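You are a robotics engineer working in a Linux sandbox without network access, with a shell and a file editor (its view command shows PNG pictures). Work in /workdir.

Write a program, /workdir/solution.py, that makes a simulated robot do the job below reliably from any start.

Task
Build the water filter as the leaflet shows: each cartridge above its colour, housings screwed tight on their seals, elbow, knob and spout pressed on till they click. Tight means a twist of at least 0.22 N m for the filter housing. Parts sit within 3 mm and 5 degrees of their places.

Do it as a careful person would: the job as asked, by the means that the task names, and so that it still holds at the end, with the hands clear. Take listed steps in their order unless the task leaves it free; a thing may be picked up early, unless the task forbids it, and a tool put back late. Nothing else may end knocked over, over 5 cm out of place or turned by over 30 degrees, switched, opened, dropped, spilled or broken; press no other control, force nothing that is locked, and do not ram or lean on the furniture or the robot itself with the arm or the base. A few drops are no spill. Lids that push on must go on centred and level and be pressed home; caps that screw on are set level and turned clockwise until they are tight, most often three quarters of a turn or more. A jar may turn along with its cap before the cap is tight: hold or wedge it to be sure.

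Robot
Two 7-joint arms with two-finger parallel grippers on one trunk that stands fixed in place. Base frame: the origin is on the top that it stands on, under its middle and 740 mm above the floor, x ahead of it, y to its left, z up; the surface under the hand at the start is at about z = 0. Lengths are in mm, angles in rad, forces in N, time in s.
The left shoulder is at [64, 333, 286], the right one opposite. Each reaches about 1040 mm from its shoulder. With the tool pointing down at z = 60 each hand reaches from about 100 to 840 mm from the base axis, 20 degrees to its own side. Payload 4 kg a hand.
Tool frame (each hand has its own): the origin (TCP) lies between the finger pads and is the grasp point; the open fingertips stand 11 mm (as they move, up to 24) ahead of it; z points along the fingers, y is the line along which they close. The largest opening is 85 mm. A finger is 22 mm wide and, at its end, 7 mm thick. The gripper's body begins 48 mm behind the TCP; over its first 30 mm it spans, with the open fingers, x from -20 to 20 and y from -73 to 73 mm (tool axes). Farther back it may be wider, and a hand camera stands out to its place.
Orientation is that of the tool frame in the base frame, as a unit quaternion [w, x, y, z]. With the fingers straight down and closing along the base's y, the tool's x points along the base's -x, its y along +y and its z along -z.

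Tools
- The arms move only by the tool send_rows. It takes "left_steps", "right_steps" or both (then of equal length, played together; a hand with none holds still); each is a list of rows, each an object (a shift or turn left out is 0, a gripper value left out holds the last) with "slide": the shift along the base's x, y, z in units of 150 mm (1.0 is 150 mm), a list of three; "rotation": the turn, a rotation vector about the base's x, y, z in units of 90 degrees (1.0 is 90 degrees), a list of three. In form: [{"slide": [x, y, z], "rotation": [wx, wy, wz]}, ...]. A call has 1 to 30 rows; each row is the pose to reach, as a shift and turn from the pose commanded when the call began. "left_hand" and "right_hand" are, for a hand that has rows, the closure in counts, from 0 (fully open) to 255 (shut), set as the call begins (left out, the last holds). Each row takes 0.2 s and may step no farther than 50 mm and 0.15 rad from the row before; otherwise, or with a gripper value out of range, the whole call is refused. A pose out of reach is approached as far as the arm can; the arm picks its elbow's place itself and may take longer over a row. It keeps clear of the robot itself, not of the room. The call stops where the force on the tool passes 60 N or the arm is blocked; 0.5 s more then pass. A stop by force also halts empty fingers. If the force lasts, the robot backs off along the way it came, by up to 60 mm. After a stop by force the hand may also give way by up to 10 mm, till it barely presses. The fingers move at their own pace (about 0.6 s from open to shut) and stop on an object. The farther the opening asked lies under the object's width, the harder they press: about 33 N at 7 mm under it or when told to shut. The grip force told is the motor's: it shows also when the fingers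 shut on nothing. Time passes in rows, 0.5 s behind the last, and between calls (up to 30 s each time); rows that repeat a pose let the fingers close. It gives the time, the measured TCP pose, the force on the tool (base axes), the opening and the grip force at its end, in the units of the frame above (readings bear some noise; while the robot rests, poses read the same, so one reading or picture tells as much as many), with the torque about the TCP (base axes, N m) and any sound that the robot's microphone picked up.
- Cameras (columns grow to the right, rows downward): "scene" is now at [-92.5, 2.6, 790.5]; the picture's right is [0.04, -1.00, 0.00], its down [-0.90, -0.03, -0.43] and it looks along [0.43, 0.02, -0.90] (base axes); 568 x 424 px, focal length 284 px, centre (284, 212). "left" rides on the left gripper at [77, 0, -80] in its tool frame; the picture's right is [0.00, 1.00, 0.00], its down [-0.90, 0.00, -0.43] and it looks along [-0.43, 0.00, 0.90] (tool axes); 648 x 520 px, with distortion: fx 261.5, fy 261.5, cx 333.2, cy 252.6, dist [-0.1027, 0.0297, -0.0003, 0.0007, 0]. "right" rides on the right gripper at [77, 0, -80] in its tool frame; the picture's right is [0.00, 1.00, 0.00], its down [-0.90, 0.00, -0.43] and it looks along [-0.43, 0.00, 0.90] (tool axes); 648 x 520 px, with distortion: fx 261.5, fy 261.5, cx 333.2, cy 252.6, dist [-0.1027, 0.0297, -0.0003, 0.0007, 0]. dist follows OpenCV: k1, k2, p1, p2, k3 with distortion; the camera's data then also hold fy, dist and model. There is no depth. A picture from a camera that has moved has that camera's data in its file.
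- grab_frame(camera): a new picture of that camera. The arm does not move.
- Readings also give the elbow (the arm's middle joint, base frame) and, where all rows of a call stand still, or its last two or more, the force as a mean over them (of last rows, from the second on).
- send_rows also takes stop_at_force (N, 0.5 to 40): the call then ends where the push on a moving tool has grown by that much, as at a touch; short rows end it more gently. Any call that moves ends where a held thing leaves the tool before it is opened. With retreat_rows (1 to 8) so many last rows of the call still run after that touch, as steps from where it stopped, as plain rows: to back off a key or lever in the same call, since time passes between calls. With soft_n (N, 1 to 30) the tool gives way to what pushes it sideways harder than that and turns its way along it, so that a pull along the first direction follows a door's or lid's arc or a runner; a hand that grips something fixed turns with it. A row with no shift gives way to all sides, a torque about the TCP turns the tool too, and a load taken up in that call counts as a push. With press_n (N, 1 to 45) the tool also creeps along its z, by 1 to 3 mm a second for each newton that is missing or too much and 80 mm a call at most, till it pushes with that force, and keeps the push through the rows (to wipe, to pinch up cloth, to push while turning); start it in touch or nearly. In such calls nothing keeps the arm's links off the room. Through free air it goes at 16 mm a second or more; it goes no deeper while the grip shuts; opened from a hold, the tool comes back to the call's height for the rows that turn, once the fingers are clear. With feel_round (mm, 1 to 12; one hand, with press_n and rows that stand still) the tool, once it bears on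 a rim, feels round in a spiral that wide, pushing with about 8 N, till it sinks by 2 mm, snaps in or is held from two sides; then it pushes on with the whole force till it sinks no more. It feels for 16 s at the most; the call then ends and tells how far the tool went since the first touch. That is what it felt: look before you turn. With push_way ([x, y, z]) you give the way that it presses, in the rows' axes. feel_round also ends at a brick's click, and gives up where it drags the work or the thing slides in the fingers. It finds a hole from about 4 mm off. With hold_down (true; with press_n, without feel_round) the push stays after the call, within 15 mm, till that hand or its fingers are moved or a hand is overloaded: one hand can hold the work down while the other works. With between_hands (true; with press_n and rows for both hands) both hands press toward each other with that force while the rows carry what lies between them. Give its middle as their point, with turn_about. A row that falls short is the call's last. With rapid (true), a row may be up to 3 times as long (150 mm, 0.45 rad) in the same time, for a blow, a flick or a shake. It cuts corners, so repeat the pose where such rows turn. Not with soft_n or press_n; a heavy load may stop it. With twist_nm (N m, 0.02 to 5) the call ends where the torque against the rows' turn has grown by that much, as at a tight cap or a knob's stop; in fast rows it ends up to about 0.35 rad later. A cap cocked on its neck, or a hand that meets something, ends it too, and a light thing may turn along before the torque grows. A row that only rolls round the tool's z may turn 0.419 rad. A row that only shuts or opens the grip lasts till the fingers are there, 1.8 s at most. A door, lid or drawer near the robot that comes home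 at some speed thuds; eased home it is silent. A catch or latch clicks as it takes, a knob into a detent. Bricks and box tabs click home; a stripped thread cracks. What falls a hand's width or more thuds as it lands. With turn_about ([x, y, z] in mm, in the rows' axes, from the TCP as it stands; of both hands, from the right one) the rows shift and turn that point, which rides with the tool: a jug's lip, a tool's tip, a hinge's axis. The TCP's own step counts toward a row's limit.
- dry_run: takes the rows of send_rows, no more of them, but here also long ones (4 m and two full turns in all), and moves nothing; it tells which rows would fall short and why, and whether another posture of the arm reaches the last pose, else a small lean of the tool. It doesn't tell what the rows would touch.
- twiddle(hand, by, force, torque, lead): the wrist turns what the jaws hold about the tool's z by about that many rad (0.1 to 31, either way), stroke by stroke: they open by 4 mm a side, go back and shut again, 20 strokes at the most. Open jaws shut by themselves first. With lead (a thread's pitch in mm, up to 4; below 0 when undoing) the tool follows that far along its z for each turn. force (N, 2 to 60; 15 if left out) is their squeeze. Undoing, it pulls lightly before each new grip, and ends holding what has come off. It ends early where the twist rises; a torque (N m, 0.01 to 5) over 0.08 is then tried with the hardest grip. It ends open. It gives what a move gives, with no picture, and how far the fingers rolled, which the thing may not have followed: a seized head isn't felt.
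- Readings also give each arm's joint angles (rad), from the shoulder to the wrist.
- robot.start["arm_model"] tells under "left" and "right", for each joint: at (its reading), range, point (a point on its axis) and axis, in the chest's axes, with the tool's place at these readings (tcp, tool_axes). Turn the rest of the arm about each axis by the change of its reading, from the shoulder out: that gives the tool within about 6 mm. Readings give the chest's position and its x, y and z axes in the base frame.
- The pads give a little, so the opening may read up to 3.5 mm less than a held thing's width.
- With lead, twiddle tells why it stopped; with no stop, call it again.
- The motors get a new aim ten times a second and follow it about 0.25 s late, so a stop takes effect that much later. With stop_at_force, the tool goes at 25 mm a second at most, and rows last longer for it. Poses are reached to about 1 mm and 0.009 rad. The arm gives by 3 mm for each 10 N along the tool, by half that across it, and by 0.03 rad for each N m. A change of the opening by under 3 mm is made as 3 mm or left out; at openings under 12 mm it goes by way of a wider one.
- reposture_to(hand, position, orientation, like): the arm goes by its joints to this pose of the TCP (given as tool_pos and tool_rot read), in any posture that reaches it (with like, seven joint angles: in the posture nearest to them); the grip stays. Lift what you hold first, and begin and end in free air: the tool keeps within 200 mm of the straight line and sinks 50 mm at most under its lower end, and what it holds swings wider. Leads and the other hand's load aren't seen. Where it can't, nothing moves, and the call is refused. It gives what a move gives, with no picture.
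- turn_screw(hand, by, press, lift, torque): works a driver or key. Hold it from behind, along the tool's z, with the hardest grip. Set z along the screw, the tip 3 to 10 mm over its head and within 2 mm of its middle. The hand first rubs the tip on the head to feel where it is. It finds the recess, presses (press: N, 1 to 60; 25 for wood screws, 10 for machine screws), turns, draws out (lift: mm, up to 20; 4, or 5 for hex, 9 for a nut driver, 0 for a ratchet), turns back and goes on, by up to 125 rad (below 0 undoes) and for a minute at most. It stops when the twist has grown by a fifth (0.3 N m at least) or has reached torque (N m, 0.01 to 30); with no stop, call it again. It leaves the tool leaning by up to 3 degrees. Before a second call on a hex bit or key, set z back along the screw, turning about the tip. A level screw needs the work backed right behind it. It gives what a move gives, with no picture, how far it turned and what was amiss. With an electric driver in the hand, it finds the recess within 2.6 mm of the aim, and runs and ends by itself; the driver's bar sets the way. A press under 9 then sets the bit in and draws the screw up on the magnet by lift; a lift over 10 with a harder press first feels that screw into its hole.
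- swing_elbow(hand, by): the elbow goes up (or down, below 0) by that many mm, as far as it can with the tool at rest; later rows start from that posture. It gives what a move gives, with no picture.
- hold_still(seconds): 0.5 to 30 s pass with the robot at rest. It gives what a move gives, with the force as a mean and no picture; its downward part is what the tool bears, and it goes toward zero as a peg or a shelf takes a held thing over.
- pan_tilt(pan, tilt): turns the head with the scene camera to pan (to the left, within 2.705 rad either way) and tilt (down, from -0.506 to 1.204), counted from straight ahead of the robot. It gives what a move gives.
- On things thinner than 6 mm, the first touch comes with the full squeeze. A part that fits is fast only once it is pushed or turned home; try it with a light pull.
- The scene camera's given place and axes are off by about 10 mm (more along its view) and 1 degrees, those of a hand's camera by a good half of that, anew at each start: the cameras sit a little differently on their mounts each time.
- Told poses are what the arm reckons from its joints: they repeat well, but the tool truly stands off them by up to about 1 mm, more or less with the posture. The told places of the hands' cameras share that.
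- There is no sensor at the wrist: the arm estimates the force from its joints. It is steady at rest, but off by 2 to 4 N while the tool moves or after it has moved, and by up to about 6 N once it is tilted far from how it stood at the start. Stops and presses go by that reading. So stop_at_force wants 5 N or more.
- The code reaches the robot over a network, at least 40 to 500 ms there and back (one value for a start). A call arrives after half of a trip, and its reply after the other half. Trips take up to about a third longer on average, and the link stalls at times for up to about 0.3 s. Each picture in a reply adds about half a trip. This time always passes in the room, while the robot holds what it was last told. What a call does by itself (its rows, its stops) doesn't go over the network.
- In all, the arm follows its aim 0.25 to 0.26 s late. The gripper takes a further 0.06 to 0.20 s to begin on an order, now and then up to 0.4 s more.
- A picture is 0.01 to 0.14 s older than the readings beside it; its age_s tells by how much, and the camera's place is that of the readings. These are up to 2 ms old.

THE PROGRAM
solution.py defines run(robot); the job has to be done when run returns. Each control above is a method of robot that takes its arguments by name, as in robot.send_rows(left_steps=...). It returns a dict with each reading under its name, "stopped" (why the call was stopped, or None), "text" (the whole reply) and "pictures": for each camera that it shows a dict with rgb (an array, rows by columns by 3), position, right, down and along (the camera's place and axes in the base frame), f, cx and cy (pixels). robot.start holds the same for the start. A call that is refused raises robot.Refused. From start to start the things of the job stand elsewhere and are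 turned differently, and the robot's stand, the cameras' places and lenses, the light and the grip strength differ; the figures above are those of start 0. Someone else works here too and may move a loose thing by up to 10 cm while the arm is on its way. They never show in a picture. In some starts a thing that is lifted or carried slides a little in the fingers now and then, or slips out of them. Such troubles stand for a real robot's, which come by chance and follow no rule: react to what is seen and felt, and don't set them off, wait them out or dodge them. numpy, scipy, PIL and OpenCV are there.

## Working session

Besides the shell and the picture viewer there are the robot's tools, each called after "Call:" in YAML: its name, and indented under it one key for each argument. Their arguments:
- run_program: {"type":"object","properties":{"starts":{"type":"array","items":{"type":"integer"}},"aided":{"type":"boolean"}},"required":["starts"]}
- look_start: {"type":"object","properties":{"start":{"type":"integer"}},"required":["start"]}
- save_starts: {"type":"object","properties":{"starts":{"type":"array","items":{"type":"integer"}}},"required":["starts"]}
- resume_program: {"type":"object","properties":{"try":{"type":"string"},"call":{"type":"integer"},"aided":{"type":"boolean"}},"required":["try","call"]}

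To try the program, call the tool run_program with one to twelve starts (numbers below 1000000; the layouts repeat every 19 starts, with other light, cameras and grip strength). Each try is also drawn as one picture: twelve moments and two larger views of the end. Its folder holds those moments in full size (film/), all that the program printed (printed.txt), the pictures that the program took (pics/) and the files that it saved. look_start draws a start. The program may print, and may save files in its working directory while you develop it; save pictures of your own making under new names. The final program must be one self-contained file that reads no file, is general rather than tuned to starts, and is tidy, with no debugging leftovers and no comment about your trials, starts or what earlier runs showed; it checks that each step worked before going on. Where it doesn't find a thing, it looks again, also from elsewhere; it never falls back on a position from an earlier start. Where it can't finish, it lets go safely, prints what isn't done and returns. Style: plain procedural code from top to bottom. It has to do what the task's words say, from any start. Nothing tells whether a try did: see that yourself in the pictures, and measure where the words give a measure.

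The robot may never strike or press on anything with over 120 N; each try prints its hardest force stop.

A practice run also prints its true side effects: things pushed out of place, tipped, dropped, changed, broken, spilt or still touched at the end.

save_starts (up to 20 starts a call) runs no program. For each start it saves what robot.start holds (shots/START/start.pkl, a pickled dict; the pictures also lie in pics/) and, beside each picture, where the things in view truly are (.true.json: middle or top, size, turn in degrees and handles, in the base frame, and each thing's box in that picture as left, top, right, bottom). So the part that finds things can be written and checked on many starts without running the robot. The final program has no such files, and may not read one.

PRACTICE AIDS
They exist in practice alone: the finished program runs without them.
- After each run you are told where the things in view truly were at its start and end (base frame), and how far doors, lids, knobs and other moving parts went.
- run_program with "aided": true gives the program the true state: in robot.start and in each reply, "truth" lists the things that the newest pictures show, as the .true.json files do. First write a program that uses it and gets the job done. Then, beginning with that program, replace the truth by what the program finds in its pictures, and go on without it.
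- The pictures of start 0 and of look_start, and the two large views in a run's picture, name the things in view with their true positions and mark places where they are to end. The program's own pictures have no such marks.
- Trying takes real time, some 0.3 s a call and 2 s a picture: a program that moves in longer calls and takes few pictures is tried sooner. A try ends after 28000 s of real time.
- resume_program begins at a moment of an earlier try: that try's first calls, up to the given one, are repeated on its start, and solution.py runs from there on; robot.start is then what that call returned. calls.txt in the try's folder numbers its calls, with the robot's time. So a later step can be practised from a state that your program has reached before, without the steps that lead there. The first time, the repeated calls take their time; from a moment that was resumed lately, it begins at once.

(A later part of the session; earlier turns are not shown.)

```bash
cd /workdir/dev; cat src/34_find.py
```

```text
# ---------------------------------------------------------------- finding things

PAINTS = ("bluish", "blue", "red", "orange", "white", "black", "grey")
LEVELS = np.array([3, 8, 13, 19, 28, 44, 60, 77])  # heights at which the views are laid over each other
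CELL = 2.0
LYING = {"cartridge": (40, 16.5, 0, 0), "housing": (46, 26.3, 1.7, 0), "knob": (11.5, 13.8, 0, 0),
         "elbow": (21, 8.6, 0, 0), "spout": (60, 10.1, 4, 2.3)}  # the middle, its height, the pitch and the roll


def lying(kind, side=1):
    """How a part lies on the table, with its middle over the origin and its top end towards x."""
    middle, height, pitch, roll = LYING[kind]
    return shift(z=height) @ turn("y", 90 + pitch) @ turn("z", (90 - roll) * side) @ shift(z=-middle)


def resting_poses(kind):
    """The ways in which a thing may rest, each with the turns about the vertical that look different."""
    all_round = range(0, 360, 10)
    if kind in ("base", "board"):
        return [(np.eye(4), range(-45, 46, 3))]
    if kind == "seal":
        return [(shift(z=z), [0]) for z in (0, RAIL_TOP)]
    if kind in ("elbow", "spout"):
        return [(lying(kind, side), range(0, 360, 6)) for side in (1, -1)]
    return [(np.eye(4), [0]), (lying(kind), all_round)]


def paint_maps(view):
    """For each pixel, how surely it shows something other than the mat, and how well it matches each paint."""
    light, red, blue = np.moveaxis(view.colour, 2, 0)
    solid = np.maximum(ramp(np.hypot(red, blue), 0.05, 0.13), ramp(-light, 0.9, 1.2))
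    bluish, deep = ramp(blue - red, 0.15, 0.28), ramp(blue - red, 0.42, 0.65)
    warm, pink = ramp(red - blue, 0.3, 0.45), ramp(blue, -0.12, -0.03) * ramp(red, 0.35, 0.45)
    grey = ramp(red + blue, 0.08, 0.2) * (1 - bluish) * (1 - warm)
    return np.dstack([solid, ramp(blue - red, 0.1, 0.22), deep, warm * pink, warm * (1 - pink),
                      grey * ramp(light, -0.45, -0.2), grey * ramp(-light, 0.3, 0.6), grey * ramp(light, -0.8, -0.5)])


def unexplained(view, parts):
    """A mask of the pixels that show none of these parts."""
    mask = np.ones(view.rgb.shape[:2], np.uint8)
    for part in parts:
        for piece in SHAPES[part.kind]:
            local = place(inverse(eye(view)) @ part.pose, piece.points)
            if local[:, 2].min() > 20:
                cv2.fillConvexPoly(mask, cv2.convexHull(np.rint(pixels(view, local)).astype(np.int32)), 0)
    return cv2.erode(mask, np.ones((3, 3)))


def lay_over(views, low, high, cell, levels, known=()):
    """Adds up the views' paint maps, without the known parts, on level grids; the nearer views count more.

    Gives the sums and the weights.
    """
    x, y = np.meshgrid(np.arange(low[0], high[0], cell), np.arange(low[1], high[1], cell), indexing="ij")
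    sums = np.zeros((len(levels), *x.shape, 1 + len(PAINTS)), np.float32)
    weights = np.zeros(sums.shape[:-1], np.float32)
    for view in views:
        maps, mask = paint_maps(view), unexplained(view, known)
        for k, z in enumerate(levels):
            points = np.dstack([x, y, np.full(x.shape, z)]).astype(np.float32)
            spots, seen = sight(view, points)
            seen &= sample(mask, spots) > 0
            weight = seen * np.minimum(400 ** 2 / np.square(points - eye(view)[:3, 3].astype(np.float32)).sum(-1), 1.5)
            sums[k] += sample(maps, spots) * weight[..., None]
            weights[k] += weight
    return sums, weights


def parts_found():
    return [thing for thing in S.things if thing.kind in TAKES and thing.pose is not None]


def paint_slices(views, low, high):
    """For each level, cell and paint, how well the views agree that something of that paint is there."""
    sums, weights = lay_over(views, low, high, CELL, LEVELS, parts_found())
    means = sums / (weights[..., None] + 0.01)
    paints = ramp(means[..., :1], 0.45, 0.9) * ramp(means[..., 1:], 0.1, 0.7)
    dull = (means[0, ..., 0] > 0.6) & (means[0, ..., 1 + PAINTS.index("orange")] < 0.5)
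    dull = cv2.medianBlur(dull.astype(np.uint8), 7)
    wide = cv2.morphologyEx(dull, cv2.MORPH_OPEN, np.ones((71, 71), np.uint8))  # leaflets and walls
    return SimpleNamespace(low=np.array(low), paints=paints, free=np.array([wide == 0] * len(LEVELS)))


def claim(slices, thing):
    """Marks the cells that a thing fills, so that no other thing is sought there."""
    k, i, j = np.nonzero(slices.free & (slices.paints.max(-1) > 0.05))
    points = np.c_[slices.low + CELL * np.c_[i, j], LEVELS[k]]
    gap = np.full(len(points), FAR)
    gap_to_pieces(SHAPES[thing.kind], thing.pose, points, np.zeros(len(points)), gap)
    slices.free[k, i, j] = gap > 1.5


def stencils(thing, rest):
    """For each paint of a thing, some points (x, y, level) inside that paint, the deepest first, and round it."""
    corners = place(rest, points_of(thing.kind))
    x, y = (np.arange(low - 12, high + 12, 1.5) for low, high in zip(corners.min(0)[:2], corners.max(0)[:2]))
    cells = np.stack(np.meshgrid(x, y, np.flatnonzero(LEVELS < corners[:, 2].max() + 4)), -1).reshape(-1, 3)
    levels = cells[:, 2].astype(int)
    points = np.c_[cells[:, :2], LEVELS[levels]]
    depths = np.array([depth_field(piece, rest, points) for piece in SHAPES[thing.kind]])
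    if thing.kind == "spout":  # chrome mirrors the mat, but for a streak along its top
        depths = np.array([depth_field(piece, shift(z=2) @ rest, points) + 0.5 for piece in SHAPES[thing.kind]])
        depths[1] += 5 * (depths[1] < 0.5)
    found = []
    for paint in thing.paints:
        depth = depths[np.resize(thing.paints, len(depths)) == paint].min(0)
        areas = np.bincount(levels, depth < 0.5)
        useful = areas[levels] >= 0.3 * areas.max()
        inside, around = (S.dice.permutation(np.flatnonzero(useful & test))[:100]
                          for test in (depth < 0.5, (depths.min(0) > 4) & (depth < 12)))
        found.append((paint, cells[inside[np.argsort(depth[inside])]], cells[around]))
    return found


def guesses(slices, thing):
    """The resting poses at which a thing best matches the slices, with their scores."""
    _, rows, columns = slices.free.shape
    strides = [columns, 1, rows * columns]
    images = {paint: np.array([slices.paints[..., PAINTS.index(paint)]] * 2) for paint in thing.paints}
    for image in images.values():
        image[0] *= slices.free
    found = []
    for rest, turns in resting_poses(thing.kind):
        parts = stencils(thing, rest)
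        paint, (anchor, *_), _ = parts[-1]
        seeds = np.argwhere(images[paint][0, None, int(anchor[2])] > 0.3)
        starts = S.dice.permutation(seeds)[:2500, [1, 2, 0]]
        poses = [turn("z", angle) @ shift(*-anchor[:2]) for angle in turns]
        scores = np.zeros((len(poses), len(starts)))
        for score, pose in zip(scores, poses):
            for paint, *stencil in parts:
                for image, points, weight in zip(images[paint], stencil, (1, -0.8)):
                    steps = np.rint(place(pose, points) / [CELL, CELL, 1]).astype(int) @ strides
                    score += image.take((starts @ strides)[:, None] + steps, mode="clip").mean(1) * weight / len(parts)
        for _ in range(min(3, len(starts))):
            a, b = np.unravel_index(np.argmax(scores), scores.shape)
            found.append((scores[a, b], shift(*(slices.low + CELL * starts[b, :2])) @ poses[a] @ rest))
            scores[:, np.linalg.norm(starts - starts[b], axis=1) < 25 / CELL] = -1
    return sorted(found, key=lambda pair: -pair[0])


@cache
def probes_of(kind):
    """Places on a part's outline. Each is a point on a piece's axis, that axis, the piece's radius, the direction in
    a picture as an angle from the axis, and the piece's number."""
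    probes = []
    for number, piece in enumerate(SHAPES[kind]):
        (radius, half), (axis, middle) = piece.half, piece.pose[:3, 2:].T
        count = int(half / 6) + 1
        probes += [[*middle + z * axis, *axis, radius, angle, number]
                   for z in (np.arange(count) + 0.5) * 2 * half / count - half for angle in (90, 270)]
        for end in () if piece.link else (1, -1):
            if min(depth_field(other, np.eye(4), middle + end * (half + 2) * axis) for other in SHAPES[kind]) > 0:
                probes += [[*middle + end * half * axis, *end * axis, radius, angle, number] for angle in (-45, 0, 45)]
    return np.split(np.array(probes, np.float32), [3, 6, 7, 8], 1)


def paint_images(views, thing):
    """For each view: the maps of a thing's paints, then three colours, and last a mask of what may show the thing."""
    paints = [1 + PAINTS.index(paint) for paint in thing.paints]
    return {view: np.dstack([paint_maps(view)[..., paints], view.rgb.astype(np.float32) @ CONTRAST.T,
                             unexplained(view, parts_found()) * (cv2.resize(shade(view), view.rgb.shape[1::-1]) > 250)])
            for view in views}


def outline_scores(views, images, thing, poses, blur):
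    """For each of many poses: how well a thing has its paint just inside its outline, and something else just outside.
    Poses that float, or reach into other things, score less."""
    centres, axes, radii, angles, numbers = probes_of(thing.kind)
    probe, paint = np.arange(len(radii)), numbers[:, 0].astype(int) % len(thing.paints)
    total, weight = 0, 0.5
    for view in views:
        seen_from = (inverse(eye(view)) @ poses).astype(np.float32)
        local, axis = place(seen_from, centres), axes @ np.swapaxes(seen_from[:, :3, :3], 1, 2)
        side = unit(np.cross(local, axis))
        way = np.cos(np.radians(angles)) * np.cross(side, unit(local)) + np.sin(np.radians(angles)) * side
        reach = radii * np.sqrt(np.maximum(1 - (way * axis).sum(-1, keepdims=True) ** 2, 0))
        inner, outer = (sample(images[view], pixels(view, local + way * (reach + step)), cv2.BORDER_CONSTANT)
                        for step in (-np.minimum(blur, radii), blur))
        contrast = np.linalg.norm((inner - outer)[..., -4:-1], axis=-1)
        edge = np.maximum(1 - outer[:, probe, paint], 0.3 * ramp(contrast, 5, 25))
        total += (inner[..., -1] * inner[:, probe, paint] * (0.15 + 0.85 * edge)).mean(1)
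        weight += inner[..., -1].mean(1)
    gap = room_gap(place(poses, centres[::2]), radii[::2, 0], thing, fences=False)
    return total / weight - 0.02 * np.maximum(gap - 3, 0) - 0.02 * np.clip(-gap - radii.max() - 1, 0, 10)


def random_poses(views, images, thing, low, high, count=24000):
    """Poses that put some bit of a thing where the views agree on its paint, close to the table or other things."""
    points = S.dice.uniform((*low, 0), (*high, 110), (min(int(np.prod(np.subtract(high, low)) / 200), 2000), 1000, 3))
    points, paint, clear, weight = points.astype(np.float32), 0, 0, 0.5
    for view in views:
        image = images[view]
        marks = np.dstack([image[..., :-4].max(-1), unexplained(view, [S.base]), np.ones(image.shape[:2], np.float32)])
        marks = sample(marks * image[..., -1:], sight(view, points)[0], cv2.BORDER_CONSTANT)
        paint, clear, weight = paint + marks[..., 0], clear + marks[..., 0] * marks[..., 1], weight + marks[..., 2]
    points, odds = points[paint > 0.55 * weight], 0.003 + (clear / weight)[paint > 0.55 * weight] ** 2
    gap = room_gap(points[:, None], 0, thing, fences=False)
    points, odds = (v[(gap > 0) & (gap < 35)] for v in (points, odds))
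    if not len(points):
        return np.zeros((0, 4, 4))
    cells = np.unique(points // 25, axis=0, return_inverse=True)[1]
    odds /= np.maximum(np.bincount(cells)[cells], 20)
    angles, poses = S.dice.uniform(0, 360, (count, 3)), np.tile(np.eye(4), (count, 1, 1))
    angles[::2, 1] = S.dice.normal(0 if thing.kind == "seal" else 90, 15, count // 2)
    poses[:, :3, :3] = Rotation.from_euler("ZYZ", angles, degrees=True).as_matrix()
    bits = S.dice.choice(probes_of(thing.kind)[0], count)
    poses[:, :3, 3] = S.dice.choice(points, count, p=odds / odds.sum()) - place(poses, bits[:, None])[:, 0]
    return poses


def fallen_guesses(views, images, thing, low, high, brood=600):
    """A few poses at which a thing may lie or lean in any way at all. They are bred from random ones."""
    centres, _, radii, *_ = probes_of(thing.kind)
    size, poses = np.linalg.norm(centres.std(0)) + radii.max() / 2, random_poses(views, images, thing, low, high)
    for blur, count in ((5, 800), (4.5, 300), (3.5, 100), (2.5, 40), (2, 4)) if len(poses) else ():
        scores = np.concatenate([outline_scores(views, images, thing, poses[k:k + 3000], blur)
                                 for k in range(0, len(poses), 3000)])
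        for _ in range(10):
            sorts = np.c_[place(poses, centres.mean(0)[None])[:, 0] // 25, np.rint(poses[:, :3, 2]),
                          np.rint(poses[:, :3, 0]) * (thing.kind not in ROUND)]
            order = np.argsort(-scores)
            firsts = np.unique(sorts[order], axis=0, return_index=True)[1]  # the best of each sort
            keep = order[np.sort(firsts)[:count]]
            scale, about = blur * S.dice.uniform(0.3, 1.2, (brood, 1)) ** 2, S.dice.choice(centres, brood)
            steps = np.tile(np.eye(4), (brood, 1, 1))
            steps[:, :3, :3] = Rotation.from_rotvec(S.dice.normal(0, (1, 1, 2), (brood, 3)) * scale / size).as_matrix()
            steps[:, :3, 3] = S.dice.normal(0, 0.7, (brood, 3)) * scale + about - place(steps, about[:, None])[:, 0]
            young = poses[keep[(S.dice.random(brood) ** 2 * len(keep)).astype(int)]] @ steps
            poses = np.vstack([poses[keep], young])
            scores = np.r_[scores[keep], outline_scores(views, images, thing, young, blur)]
    return poses[:4]


def turned_over(kind, pose):
    return pose @ shift(z=points_of(kind)[:, 2].max()) @ turn("x", 180)


def wrong_way_round(thing, pose, views):
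    """Whether the views show a knob's dark hole at the end that is taken for its top, or none at the other end."""
    if thing.kind != "knob":
        return False
    ring, votes = np.array([(np.cos(a), np.sin(a), 0) for a in np.arange(8) * np.pi / 4]), 0
    for view, (end, sign) in product(views, ((pose, 1), (turned_over(thing.kind, pose), -1))):
        spots, seen = sight(view, place(end, np.array([1.5 * ring, 9 * ring])))
        facing = end[:3, 2] @ unit(end[:3, 3] - eye(view)[:3, 3])
        if facing > 0.3 and seen.all():
            middle, edge = np.log(np.percentile(sample(view.rgb, spots)[..., 0], 25, axis=1) + 6)
            votes += sign * facing * np.clip(edge - middle - 0.33, -0.3, 0.3)
    return votes < 0


def rests_near(kind, pose):
    """The resting poses that differ little from this one."""
    found = []
    for rest, _ in resting_poses(kind):
        rest = turn("z", heading(pose[:3, 2]) - heading(rest[:3, 2])) @ rest
        rest = shift(*(middle_of(kind, pose) - middle_of(kind, rest))[:2]) @ rest
        same_side = kind in ROUND or rest[:3, 0] @ pose[:3, 0] > 0.9
        if same_side and angle_between(rest[:3, 2], pose[:3, 2]) < 12 and apart(kind, rest, pose) < 4:
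            found.append(rest)
    return found


def best_views(views, point, count):
    """The nearest views that see this point."""
    seeing = [view for view in views if sight(view, point[None])[1][0]]
    return sorted(seeing, key=lambda view: np.linalg.norm(eye(view)[:3, 3] - point))[:count]


def play_of(thing, pose, slack):
    """How freely a resting thing may be fitted: it slides and turns, and a lying one may also rest askew."""
    if thing.fallen:
        return [slack, slack, 0.7, 2, 2, 4 * slack]
    askew = abs(pose[2, 2]) < 0.7 and thing.kind in ("elbow", "spout")
    return [slack, slack, 0.3, *[1.5] * 2, 4 * slack] if askew else [slack, slack, 0.01, 0.01, 0.01, 4 * slack]


def settle(thing, pose):
    """Takes note of a thing's pose; what sits on the base goes along with it."""
    thing.pose = pose
    for part in S.things:
        if part.seat is not None:
            part.pose = S.base.pose @ part.seat


def confirm(thing, views, slack=3, least=0.45):
    """Fits a thing where it is thought to rest, and tells whether the views show it there."""
    play, slid = play_of(thing, thing.pose, slack), best_slide(views, thing, thing.pose, 3 + 3 * slack, 3 + 3 * slack)
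    pose, share = fit(views, thing, thing.pose, play, (8, 6, 4, 3, 2, 2))
    if apart(thing.kind, slid, pose) > 1.2:
        other, more = fit(views, thing, slid, play, (4, 3, 2, 2))
        farther = apart(thing.kind, other, thing.pose) - apart(thing.kind, pose, thing.pose)
        pose, share = (other, more) if more > share + 0.04 + 0.012 * farther else (pose, share)
    note("confirm", thing, pose, share)  #dev
    if share > least:
        settle(thing, pose)
    return share > least


def match(thing, views, images, pose, fallen):
    """Fits a guess to the nearest views. In its merit, resting flat counts a little."""
    thing.fallen, near = False, best_views(views, middle_of(thing.kind, pose), 5)
    pose, share = fit(near, thing, pose, [4, 4, 4, 15, 15, 15] if fallen else play_of(thing, pose, 4))
    if thing.kind in ("seal", "cartridge") and pose[2, 2] < 0 or wrong_way_round(thing, pose, near):
        pose = turned_over(thing.kind, pose)
    score = outline_scores(near, images, thing, pose[None], 2.5)[0]
    note(f"  guess {score:.2f} {fallen}", thing, pose, share)  #dev
    merit = (score + share + 0.08 * (not fallen)) * (share > 0.45)
    return SimpleNamespace(merit=merit, pose=pose, fallen=fallen)


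def tumbled(pose):
    """The ways in which a knob may stand or lie at this place. As high as it is wide, it looks alike in all."""
    middle = shift(*middle_of("knob", pose))
    return [middle @ turn("z", angle) @ turn("y", 90 * (angle > 0)) @ shift(z=-11.5) for angle in range(0, 181, 20)]


def best_match(thing, views, slices, region):
    """The best match for a thing, or None. It is first sought resting flat, and if that leaves doubt, in any pose."""
    images, options = paint_images(views, thing), guesses(slices, thing)
    found = [match(thing, views, images, pose, False)
             for score, pose in options[:6] if score > max(0.3, options[0][0] - 0.2)]

    def best():
        return max(found, key=lambda one: one.merit)

    def try_freely(poses):
        for pose in poses:
            found.append(match(thing, views, images, pose, True))
            found.extend([match(thing, views, images, rest, False) for rest in rests_near(thing.kind, found[-1].pose)])

    if found and best().merit > 1.15:
        if thing.kind != "knob" or best().merit > 1.55:
            if match(thing, views, images, best().pose, True).merit < best().merit - 0.03:
                return best()
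        spot = middle_of(thing.kind, best().pose)
        views, region = best_views(views, spot, 5), (spot[:2] - 80, spot[:2] + 80)
    try_freely(fallen_guesses(views, images, thing, *region))
    if found and thing.kind == "knob":
        try_freely(tumbled(best().pose))
    return best() if found else None


def identify(things, views, low, high):
    """Looks for missing things in a part of the table, and sets the poses of those that are there."""
    slices = paint_slices(views, low, high)
    for thing in S.things:
        if thing.pose is not None:
            claim(slices, thing)
    for thing in things:
        best = best_match(thing, views, slices, (low, high))
        if best and best.merit > 1.05:
            thing.pose, thing.fallen = best.pose, best.fallen
            note(f"taken {best.merit:.2f} {best.fallen}", thing, best.pose, 0)  #dev
            claim(slices, thing)


def missing():
    return [thing for thing in S.things if thing.pose is None and thing not in S.held.values()]


def seems_gone(thing, view):
    """Whether the view shows bare mat where the thing should be."""
    spots, seen = sight(view, place(thing.pose, balls_of(thing.kind)[:, :3]))
    near = np.linalg.norm(thing.pose[:3, 3] - eye(view)[:3, 3]) < 400
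    return near and seen.mean() > 0.6 and sample(paint_maps(view)[..., 0], spots[None, seen]).mean() < 0.3
```

```bash
cd /workdir/dev; cat src/36_survey.py; cat src/32_fit.py
```

```text
# ---------------------------------------------------------------- looking round

LEAN = 25.0  # how far the leaflets lean back
EVERYWHERE = (-100, -800), (900, 900)


def fence_in(wall, ahead):
    """Until the table has been seen from near: keeps the arms off the walls, high over the table, and short of
    the leaflets, which stand behind a base that is this far ahead."""
    S.wall = wall
    S.furniture = [block((ahead + 380, -900, 0), (1200, 900, 1200)), block((-100, -900, 0), (900, 900, 140)),
                   block((0, -900, 0), (400, 900, 330), shift(ahead + 80) @ turn("y", LEAN))]


def mat_edge(views):
    """How far the mat reaches to the left, where the wall stands."""
    sums, weights = lay_over(views, (100, 0), (600, 1000), 4, [0])
    mat = ndimage.binary_opening(sums[0, ..., 0] < 0.3 * weights[0], np.ones((9, 9)))
    return 4.0 * np.flatnonzero(mat.any(0)).max(initial=100)


def solid_cells(sums, weights, known, levels, cell):
    """For each level and cell, whether all views agree that something is there which is not a known thing."""
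    solid = (sums[..., 0] >= 0.6 * weights) & (weights - sums[..., 0] < 1)
    k, i, j = np.nonzero(solid)
    gap, points = np.full(len(k), FAR), np.c_[EVERYWHERE[0] + cell * np.c_[i, j], levels[k]]
    for thing in known:
        gap_to_pieces(SHAPES[thing.kind], thing.pose, points, np.zeros(len(k)), gap)
    solid[k, i, j] = gap > np.where(k == 0, 14, 0)
    return solid


def clutter_heights(solid, seen, levels):
    """For each cell of the table, how high something stands on it. Tall things get a margin."""
    footprints = ndimage.binary_opening(solid[0], np.ones((2, 2)))
    heights = (levels[0] + 18 * (np.cumprod(solid, 0).sum(0) - 0.5)) * footprints
    tall = (heights > 70) & (heights < levels[-1])
    return np.maximum(heights, ndimage.maximum_filter(np.minimum(1.5 * heights * tall, 200) * seen, 5))


def chrome_heights(views, known, on_mat, levels, cell):
    """The same for low things of chrome, which mirror the mat and show only their tops."""
    heights = 0
    for z, sums, weight in zip(levels, *lay_over(views, *EVERYWHERE, cell, levels, known)):
        top = ndimage.binary_opening((sums[..., 0] > 0.75 * weight) & (weight > 1), np.ones((2, 2)))
        heights = np.maximum(heights, (z + 9) * ndimage.binary_dilation(top & on_mat))
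    return heights


def with_leaflets(heights, solid, levels, cell):
    """These heights, with a slope wherever a leaflet leans behind the base."""
    slope = np.tan(np.radians(LEAN))
    sheets = ndimage.maximum_filter1d(solid, 2, axis=1, origin=-1)
    sheets[:, :int((S.base_place[0] - EVERYWHERE[0][0]) / cell)] = False
    sheets = np.all([ndimage.shift(sheet, (-round(z * slope / cell), 0), order=0, cval=1)
                     for sheet, z in zip(sheets, levels)], 0)
    behind = np.maximum.accumulate(ndimage.binary_opening(sheets, np.ones((1, 8))), 0)
    behind = ndimage.minimum_filter1d(ndimage.maximum_filter1d(behind, 15, axis=1), 13, axis=1)
    heights = np.where(ndimage.maximum_filter(behind, (7, 5)), np.minimum(heights, 8), heights)
    return np.where(behind, (np.cumsum(behind, 0) - 0.5) * cell / slope, heights)


def map_clutter(views, cell=6.0):
    """Maps the room taken by everything but the known things, as distances from it."""
    levels, edge = np.arange(3, 200, 18.0), mat_edge(views)
    known = [thing for thing in S.things if thing.pose is not None]
    sums, weights = lay_over(views, *EVERYWHERE, cell, levels)
    on_mat = np.arange(weights.shape[2]) < int((edge - EVERYWHERE[0][1]) / cell) - 2
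    solid = solid_cells(sums, weights, known, levels, cell) & on_mat
    heights = np.maximum(clutter_heights(solid, weights[0] > 0.5, levels),
                         chrome_heights(views, known, on_mat, levels[1:3], cell))
    heights = with_leaflets(heights, solid & (weights > 0), levels, cell)
    field = ndimage.distance_transform_edt((np.arange(75) + 0.5) * cell > heights[..., None], cell) - cell / 2
    S.clutter = SimpleNamespace(origin=np.r_[EVERYWHERE[0], cell / 2], cell=cell, field=field.astype(np.float32))
    S.dev_heights = heights  #dev
    S.wall, S.furniture = edge + 18, S.furniture[:1]


def camera_over(point, distance, lean, angle):
    """The tool pose that puts the hand's camera at that distance from a point, back along the fingers' line."""
    return shift(*point) @ turn("z", angle) @ turn("y", 180 - lean) @ shift(-MOUNT[0, 3], 0, -MOUNT[2, 3] - distance)


def look_from(hands, poses, costs):
    """A list with the view from the best of the tool poses, by the first hand that gets there; else an empty one."""
    for hand in hands:
        try:
            if not S.held[hand] and go_to_one_of(hand, poses, costs):
                return [look(hand)]
        except Setback as why:
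            print("Could not get a view:", why)
    return []


def look_down(hands, x, y, height, facing=None):
    """A list with a view of a place from above, if possible with the hand facing that way."""
    ways = list(product((0, 20), range(0, 360, 30)))
    leans, angles = np.array(ways).T
    costs = 0.1 * leans
    if facing is not None:
        costs += 2 - 2 * np.cos(np.radians(angles - facing)) + 2 * np.abs(np.sin(np.radians(angles)))
    return look_from(hands, [camera_over((x, y, 0), height, *way) for way in ways], costs)


def look_aslant(hands, frame, distance, sides, leans):
    """A list with a view of a frame's origin from its -x side. Earlier sides and leans are preferred."""
    ways = list(product(enumerate(sides), enumerate(leans), range(0, 360, 90)))
    poses = [frame @ turn("z", side) @ turn("y", -lean) @ camera_over((0, 0, 0), distance, 0, angle)
             for (_, side), (_, lean), angle in ways]
    return look_from(hands, poses, [0.8 * i + 2 * j + angle % 180 / 45 for (i, _), (j, _), angle in ways])


def hands_for(y):
    """The hands in the order in which they are asked to look at something."""
    return HANDS if y > 0.5 * S.base_place[1] else HANDS[::-1]


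def scan_table(offset=0):
    """Views of all the places where parts may lie."""
    x, y = S.base_place
    views = []
    for hands, lanes in ((HANDS[::-1], [-330, -110]), (HANDS, [110, 300])):
        for ahead, facing in ((130 - offset, 0), ((200 + x) / 2 - offset, 180), (x + 70, 0)):
            for lane in lanes:
                views += look_down(hands, ahead, y + lane - offset, 390, facing)
            lanes.reverse()
    return views


def table_limits():
    """Two corners of the part of the table on which things are sought."""
    return (-80, S.base_place[1] - 520), (S.base_place[0] + 300, S.wall)


def poses_on_table(views, thing, least):
    """Rough poses, the best first, at which the views show the base or the board."""
    return [pose for score, pose in guesses(paint_slices(views, *table_limits()), thing) if score > least]


def find_base_from_head():
    """Raises the arms out of the way, and finds roughly where the base stands."""
    reach = max(forward("left", joints_of("left"))[1][0, :, 1].max() + 60, tool_pose("left")[1, 3] + 85)
    fence_in(max(reach, 455), 280)
    for hand in HANDS:
        park(hand)
    views = []
    for pans in ((0.55, -0.1), (0.9, 0.25, -0.5)):
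        for pan in pans:
            call("pan_tilt", pan=pan, tilt=1.15)
            views.append(look("scene"))
        found = guesses(paint_slices(views, (0, -400), (700, 800)), S.base)
        note(f"head {found[0][0]:.2f} {found[1][0]:.2f} {mat_edge(views)}", S.base, found[0][1], 0)  #dev
        if found and found[0][0] > 0.55:
            S.base_place = found[0][1][:2, 3]
            fence_in(max(S.wall, mat_edge(views)), S.base_place[0])
            return
    raise Setback("the filter base is not in view")


def survey():
    """Learns how the hand cameras sit, where all things are and what else stands about."""
    views = []
    for offset in (0, 55, 110):
        views += scan_table(offset)
        if S.base.pose is None or S.board.pose is None:
            for hand in {view.camera for view in views}:
                find_fingers([view for view in views if view.camera == hand])
            calibrate(views, [], (5, 3, 2))
            for thing in (S.base, S.board):
                thing.pose = next(iter(poses_on_table(views, thing, 0.6)), None)
            if S.base.pose is None or S.board.pose is None:
                continue
            for along, reaches in ((60, (5, 4, 3)), (6, (3, 2, 2))):
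                for thing in (S.base, S.board):
                    thing.pose = best_slide(best_views(views, thing.pose[:3, 3], 4), thing, thing.pose, 6, along)
                calibrate(views, [S.base, S.board], reaches)
        identify(missing(), views, *table_limits())
        if not missing():
            break
    if S.base.pose is None or S.board.pose is None:
        raise Setback("the filter base or the seal board was not found")
    for thing in S.things:
        if thing.pose is None and not search(thing):
            print(f"The {thing.name} has not been found yet")
    map_clutter(views)
    for thing in S.things:  #dev
        note("found", thing, thing.pose, 0)  #dev
    note(f"mounts {S.mounts} wall {S.wall}")  #dev


def look_round(x, y):
    """Views of a place on the table, from above and aslant from three sides."""
    views = look_down(hands_for(y), x, y, 330)
    for side in (0, 120, 240):
        views += look_aslant(hands_for(y), shift(x, y, 20) @ turn("z", side), 290, (0, 25, -25), (30, 22, 14))
    return views


def relocate(thing):
    """Finds the base or the board again after it has shifted, and tells whether that worked."""
    views = look_round(*thing.pose[:2, 3])
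    starts = [thing.pose] + poses_on_table(views, thing, 0.5)
    fits = [fit(views, thing, best_slide(views, thing, pose, 8, 40), play_of(thing, pose, 3)) for pose in starts]
    pose, share = best_of(fits)
    note("relocate", thing, pose, share)  #dev
    if share > 0.45:
        settle(thing, pose)
    return share > 0.45


def check_loose_things(views):
    """Measures anew what these views show of the loose things; a part that has gone is marked as lost."""
    for thing in S.things:
        if thing.pose is not None and thing.seat is None:
            near = best_views(views, middle_of(thing.kind, thing.pose), 3)
            if len(near) < 2 or confirm(thing, near):
                continue
            if thing.kind not in TAKES:
                relocate(thing)
            elif any(seems_gone(thing, view) for view in near):
                lose(thing)


def likely_places(thing):
    """Where a lost thing is sought: at its last place, then wherever the whole table shows something like it."""
    if thing.last_seen is not None:
        yield thing.last_seen
    views = scan_table(S.dice.uniform(0, 100))
    check_loose_things(views)
    places = []
    for pose in fallen_guesses(views, paint_images(views, thing), thing, *table_limits()):
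        spot = middle_of(thing.kind, pose)[:2]
        if all(np.linalg.norm(spot - other) > 100 for other in places):
            places.append(spot)
    yield from places


def search(thing):
    """Finds a lost thing again, and any others that are missing and lie near it. Tells whether that worked."""
    for spot in likely_places(thing):
        views = look_round(*spot)
        check_loose_things(views)
        identify(missing(), views, spot - 200, spot + 200)
        if thing.pose is not None:
            note("refound", thing, thing.pose, thing.fallen)  #dev
            return True
    return False


def lose(thing):
    thing.pose, thing.seat, thing.last_seen = None, None, middle_of(thing.kind, thing.pose)[:2]


def read_bars():
    """The colours of the bars on the base's front, for each neck."""
    across, up = np.meshgrid(np.arange(-20, 21, 2.0), (9, 10, 11))
    bar = np.c_[np.full(up.size, -44.3), across.ravel(), up.ravel()]
    points = np.array([place(S.base.pose @ shift(y=y), bar) for y in NECKS])
    for y, distance in ((0, 280), (40, 220), (-40, 220), (0, 330)):
        for view in look_aslant(HANDS, S.base.pose @ shift(-45, y, 15), distance, (0, 30, -30, 55, -55), (40, 30, 22)):
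            spots, seen = sight(view, points)
            hidden = covered(view, points.reshape(-1, 3), np.zeros(seen.size), "base", S.base.pose, S.base)
            seen &= ~hidden.reshape(seen.shape)
            light, red, blue = np.median(sample(view.colour, spots), 1).T
            warmth, orange = red - blue, int(np.argmax(red - blue))
            black, white = sorted(set(range(3)) - {orange}, key=lambda k: light[k])
            note(f"bars {light} {warmth} {seen.mean(1)}")  #dev
            distinct = warmth[orange] > warmth[white] + 0.15 and light[white] > light[black] + 0.25
            if distinct and seen.mean(1).min() > 0.7:
                return [{white: "white", black: "black", orange: "orange"}[k] for k in range(3)]
    raise Setback("the colour bars could not be read")


# ---------------------------------------------------------------- fitting shapes to edges

CONTRAST = np.array([[1 / 3, 1 / 3, 1 / 3], [1.3, -1.3, 0], [0, -1.3, 1.3]], np.float32)
# Edges of one open finger in the tool's frame; the other finger's are their mirror images.
FINGER_EDGES = np.array([[(9.3, 42.8, 8.8), (9.3, 49.1, 8.9)], [(-7.5, 42.8, 10.7), (9.6, 42.9, 10.5)],
                         [(-11.9, 43, -25.1), (-11.7, 43.05, 9.7)], [(10.2, 49.2, 8.9), (10.3, 49.7, 2.7)],
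                         [(6.2, 56.55, -9.9), (6, 56.75, -23)], [(8.15, 60.6, -33.05), (8.45, 65.4, -35.1)],
                         [(15.7, 19.1, -61.75), (16.15, 29.2, -50.1)], [(10.35, 9, -49.4), (9.85, 18.5, -49.15)],
                         [(12.1, 72.5, -45), (13.15, 74.4, -61.1)]])


def outline(view, piece, pose):
    """Points along the outline of a convex piece, and the outline's direction at each."""
    points = place(pose, piece.points)
    local = place(inverse(eye(view)), points[:, :3])
    points, local = points[local[:, 2] > 10], local[local[:, 2] > 10]
    if len(points) < 3:
        return points[:0], points[:0]
    flat = local[:, :2] / local[:, 2:] * view.focus
    first = cv2.convexHull(flat.astype(np.float32), returnPoints=False)[:, 0]
    second = np.roll(first, -1)
    lengths = np.linalg.norm(flat[second] - flat[first], axis=1) + 1e-9
    ends = np.cumsum(lengths)
    count = int(np.clip(ends[-1] / 3, 4, 400))
    along = (np.arange(count) + 0.5) * ends[-1] / count
    k = np.searchsorted(ends, along)
    a, b, share = first[k], second[k], 1 - (ends[k] - along) / lengths[k]
    share = share * local[a, 2] / (share * local[a, 2] + (1 - share) * local[b, 2])
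    tangents = unit(points[b] - points[a])
    keep = np.abs(tangents @ (pose @ piece.pose)[:3, 2]) >= (0.9 if piece.link else 0)
    return (points[a] + (points[b] - points[a]) * share[:, None])[keep], tangents[keep]


def covered(view, points, owners, kind, pose, skip):
    """Which points on a thing are hidden from the camera by its other pieces or by other things."""
    hidden = np.zeros(len(points), bool)
    rays = unit(eye(view)[:3, 3] - points)
    others = [(other.kind, at) for other, at in [(other, other.pose) for other in S.things] + view.held
              if other is not skip and at is not None]
    for number, (other, at) in enumerate([(kind, pose)] + others):
        for index, piece in enumerate(SHAPES[other]):
            middle, size = (at @ piece.pose)[:3, 3], np.linalg.norm(piece.half)
            nearest = ((middle - points) * rays).sum(1)
            miss = np.linalg.norm(points + rays * np.maximum(nearest, 0)[:, None] - middle, axis=1)
            test = (miss < size + 1) & ~hidden & ((owners != index) | (number > 0))
            if test.any():
                steps = np.maximum(nearest[test, None] + np.linspace(-size, size, 16 if size < 60 else 90), 2)
                depth = depth_field(piece, at, points[test, None] + rays[test, None] * steps[..., None])
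                hidden[test] = depth.min(1) < (0.3 if number else -0.2)
    return hidden


def search_edges(view, points, tangents, reach):
    """For points on expected edges: how far off the picture's edges lie, how strong they are, and the change
    of that distance as the points move."""
    to_camera = inverse(eye(view))
    spots, *moved = (pixels(view, place(to_camera, points + 0.01 * step)) for step in (0, tangents, *np.eye(3)))
    along = unit(moved[0] - spots)
    normals = np.c_[along[:, 1], -along[:, 0]]
    slopes = np.stack([((other - spots) * normals).sum(1) / 0.01 for other in moved[1:]], 1)
    steps = np.arange(-reach - 1.5, reach + 1.6, 0.5)
    image, across = view.rgb.astype(np.float32), steps[:, None] * normals[:, None]
    profile = sum(sample(image, (spots + k * along)[:, None] + across) for k in (-1, 0, 1)) / 3
    rise, steps = np.linalg.norm((profile[:, 4:] - profile[:, :-4]) @ CONTRAST.T, axis=2), steps[2:-2]
    peaks = (rise[:, 1:-1] >= rise[:, :-2]) & (rise[:, 1:-1] > rise[:, 2:])
    k = np.argmax(peaks * np.sqrt(rise[:, 1:-1]) * np.exp(-0.5 * (steps[1:-1] / reach) ** 2), 1) + 1
    a, b, c = (rise[np.arange(len(k)), k + d] for d in (-1, 0, 1))
    offsets = steps[k] + 0.25 * np.clip((a - c) / np.minimum(a - 2 * b + c, -1e-6), -2, 2)
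    return SimpleNamespace(points=points, spots=spots, normals=normals, slopes=slopes, offsets=offsets,
                           weights=ramp(b, 7, 20) * peaks.any(1))


def edges_of(view, thing, pose, reach):
    """The picture's edges near those parts of a thing's outline that the camera should see, or None."""
    lines = [outline(view, piece, pose) for piece in SHAPES[thing.kind] + RIMS.get(thing.kind, [])]
    points, tangents = (np.vstack(v) for v in zip(*lines))
    owners = np.repeat(np.arange(len(lines)), [len(line[0]) for line in lines])
    seen = sight(view, points)[1] if len(points) else np.zeros(0, bool)
    if seen.any():
        seen[seen] = ~covered(view, points[seen], owners[seen], thing.kind, pose, thing)
    return search_edges(view, points[seen], tangents[seen], reach) if seen.sum() > 3 else None


def all_edges(views, thing, pose, reach):
    """Pairs of a view and a thing's edges in it. The housings on the base count as part of it."""
    parts = [(thing, pose)] + [(part, pose @ part.seat) for part in S.things
                               if thing is S.base and part.kind == "housing" and part.seat is not None]
    pairs = [(view, edges_of(view, part, at, reach)) for view in views for part, at in parts]
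    return [(view, edges) for view, edges in pairs if edges]


def motion_slopes(edges, frame):
    """The change of the edges' distances with a twist of the thing in this frame."""
    slopes, points = edges.slopes @ frame[:3, :3], place(inverse(frame), edges.points)
    return np.c_[slopes, np.cross(points, slopes) / 100]


def robust_step(slopes, offsets, weights, now, spread, tolerance):
    """The step that best explains the offsets, with outliers played down and with the unknowns held near zero."""
    step, stiffness = np.zeros(len(now)), 1 / np.square(spread)
    for _ in range(4):
        trust = weights / (1 + ((offsets - slopes @ step) / tolerance) ** 2) ** 2
        step = np.linalg.solve(slopes.T @ (slopes * trust[:, None]) + np.diag(stiffness),
                               slopes.T @ (offsets * trust) - stiffness * now)
    return step


def middle_of(kind, pose):
    points = place(pose, points_of(kind))
    return (points.min(0) + points.max(0)) / 2


def apart(kind, pose, other):
    """How far a thing's middle at one pose lies from its middle at another."""
    return np.linalg.norm(middle_of(kind, pose) - middle_of(kind, other))


def distance_between(thing, other):
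    if thing.pose is None or other.pose is None:
        return np.inf
    return np.linalg.norm(middle_of(thing.kind, thing.pose) - middle_of(other.kind, other.pose))


def fit(views, thing, pose, spread, reaches=(5, 4, 3, 2, 2), frame=None):
    """Moves a thing from this pose, as freely as the spread allows, onto its edges in the views.

    Gives the new pose and the share of its outline that lies on edges.
    """
    frame = shift(*middle_of(thing.kind, pose)) if frame is None else frame
    change, share = np.zeros(6), 0.0
    for reach in reaches:
        now = frame @ twist(change) @ inverse(frame) @ pose
        found = [edges for _, edges in all_edges(views, thing, now, reach)]
        if not found:
            break
        slopes = np.vstack([motion_slopes(edges, frame @ shift(*change[:3])) for edges in found])
        offsets, weights = (np.concatenate(v) for v in zip(*[(edges.offsets, edges.weights) for edges in found]))
        step = robust_step(slopes, offsets, weights, change, spread, 0.4 + reach / 2)
        change = change + step
        share = (weights * (np.abs(offsets - slopes @ step) < 1.2)).sum() / max(len(weights), 15)
    return frame @ twist(change) @ inverse(frame) @ pose, share


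def best_of(fits):
    """Of pairs of a pose and its share, the one that fits best."""
    return max(fits, key=lambda pair: pair[1])


def best_slide(views, thing, pose, across, along):
    """The pose slid over the table, by up to so much across and along its y, onto the most edges."""
    grid = np.stack(np.meshgrid(np.arange(-across, across + 0.1, 0.75), np.arange(-along, along + 0.1, 0.75), 0), -1)
    slides = place(turn("z", heading(pose[:3, 1]) - 90), grid.reshape(-1, 3)).astype(np.float32)
    score = -0.01 * np.linalg.norm(slides, axis=1)
    for view, edges in all_edges(views, thing, pose, 1):
        image = view.rgb.astype(np.float32)
        spots = pixels(view, place(inverse(eye(view)), edges.points[::2] + slides[:, None]))
        rise = sample(image, spots + edges.normals[::2]) - sample(image, spots - edges.normals[::2])
        score += np.sqrt(np.minimum(np.linalg.norm(rise @ CONTRAST.T, axis=2), 60)).sum(1)
    return shift(*slides[np.argmax(score)]) @ pose


def finger_edges(view):
    """Points along the open fingers' edges as the camera's mount is told to be, and the edges' directions."""
    lines = np.vstack([FINGER_EDGES, FINGER_EDGES[:, ::-1] * [1, -1, 1]])
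    shares = [(line, k) for line in lines for k in np.arange(0.7, np.linalg.norm(line[1] - line[0]), 1.4)]
    tangents = np.array([unit(line[1] - line[0]) for line, _ in shares])
    points = np.array([line[0] for line, _ in shares]) + tangents * np.array([[k] for _, k in shares])
    tool = view.told @ inverse(MOUNT)
    return place(tool, points), tangents @ tool[:3, :3].T


def find_fingers(views):
    """A first guess of how a hand's camera sits on its mount, from where its pictures show the open fingers."""
    view = views[0]
    light = np.mean([np.clip(other.colour[..., 0], -1.5, -0.3) for other in views], 0)
    light = cv2.GaussianBlur(light.astype(np.float32), (0, 0), 2)
    points, tangents = (v[::2] for v in finger_edges(view))
    normals = search_edges(view, points, tangents, 1).normals
    steps = np.arange(-21, 21.1, 1.5)
    shifts = np.stack(np.meshgrid(steps[4:-4], steps[4:-4], steps), -1).reshape(-1, 3)
    spots = pixels(view, place(inverse(view.told), points) - shifts[:, None])
    rise = sample(light, spots + 3 * normals) - sample(light, spots - 3 * normals)
    score = (rise * (spots[..., 1] < len(light) - 3)).sum(1)
    S.mounts[view.camera] = np.r_[shifts[np.argmax(score)], 0, 0, 0]


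def calibrate(views, things, reaches):
    """Fits the cameras' mounts, and the places of things that stand flat on the table, to all views at once."""
    cameras = list(S.mounts)
    spread = np.array([8, 8, 8, 1.5, 1.5, 1.5] * len(cameras) + [50, 50, 0.001, 0.001, 0.001, 30] * len(things))
    for reach in reaches:
        slopes, offsets, weights = [], [], []
        for view in views:
            found = [(len(cameras) + k, edges_of(view, thing, thing.pose, reach)) for k, thing in enumerate(things)]
            if view.camera in HANDS:
                points, tangents = finger_edges(view)
                found.append((None, search_edges(view, points, tangents, reach)))
                found[-1][1].weights *= 0.3 * (found[-1][1].spots[:, 1] < len(view.rgb) - 5)
            for k, edges in found:
                if edges:
                    rows = np.zeros((len(edges.offsets), len(cameras) + len(things), 6))
                    rows[:, cameras.index(view.camera)] = -motion_slopes(edges, eye(view))
                    if k:
                        rows[:, k] = motion_slopes(edges, things[k - len(cameras)].pose)
                    slopes.append(rows.reshape(len(rows), -1))
                    offsets.append(edges.offsets)
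                    weights.append(edges.weights)
        now = np.r_[np.ravel([S.mounts[camera] for camera in cameras]), np.zeros(6 * len(things))]
        slopes, offsets, weights = (np.concatenate(v) for v in (slopes, offsets, weights))
        steps = robust_step(slopes, offsets, weights, now, spread, 0.4 + reach / 2).reshape(-1, 6)
        for camera, step in zip(cameras, steps):
            S.mounts[camera] = S.mounts[camera] + step
        for thing, step in zip(things, steps[len(cameras):]):
            thing.pose = thing.pose @ twist(step)
    for view in views:
        view.shade = None
```

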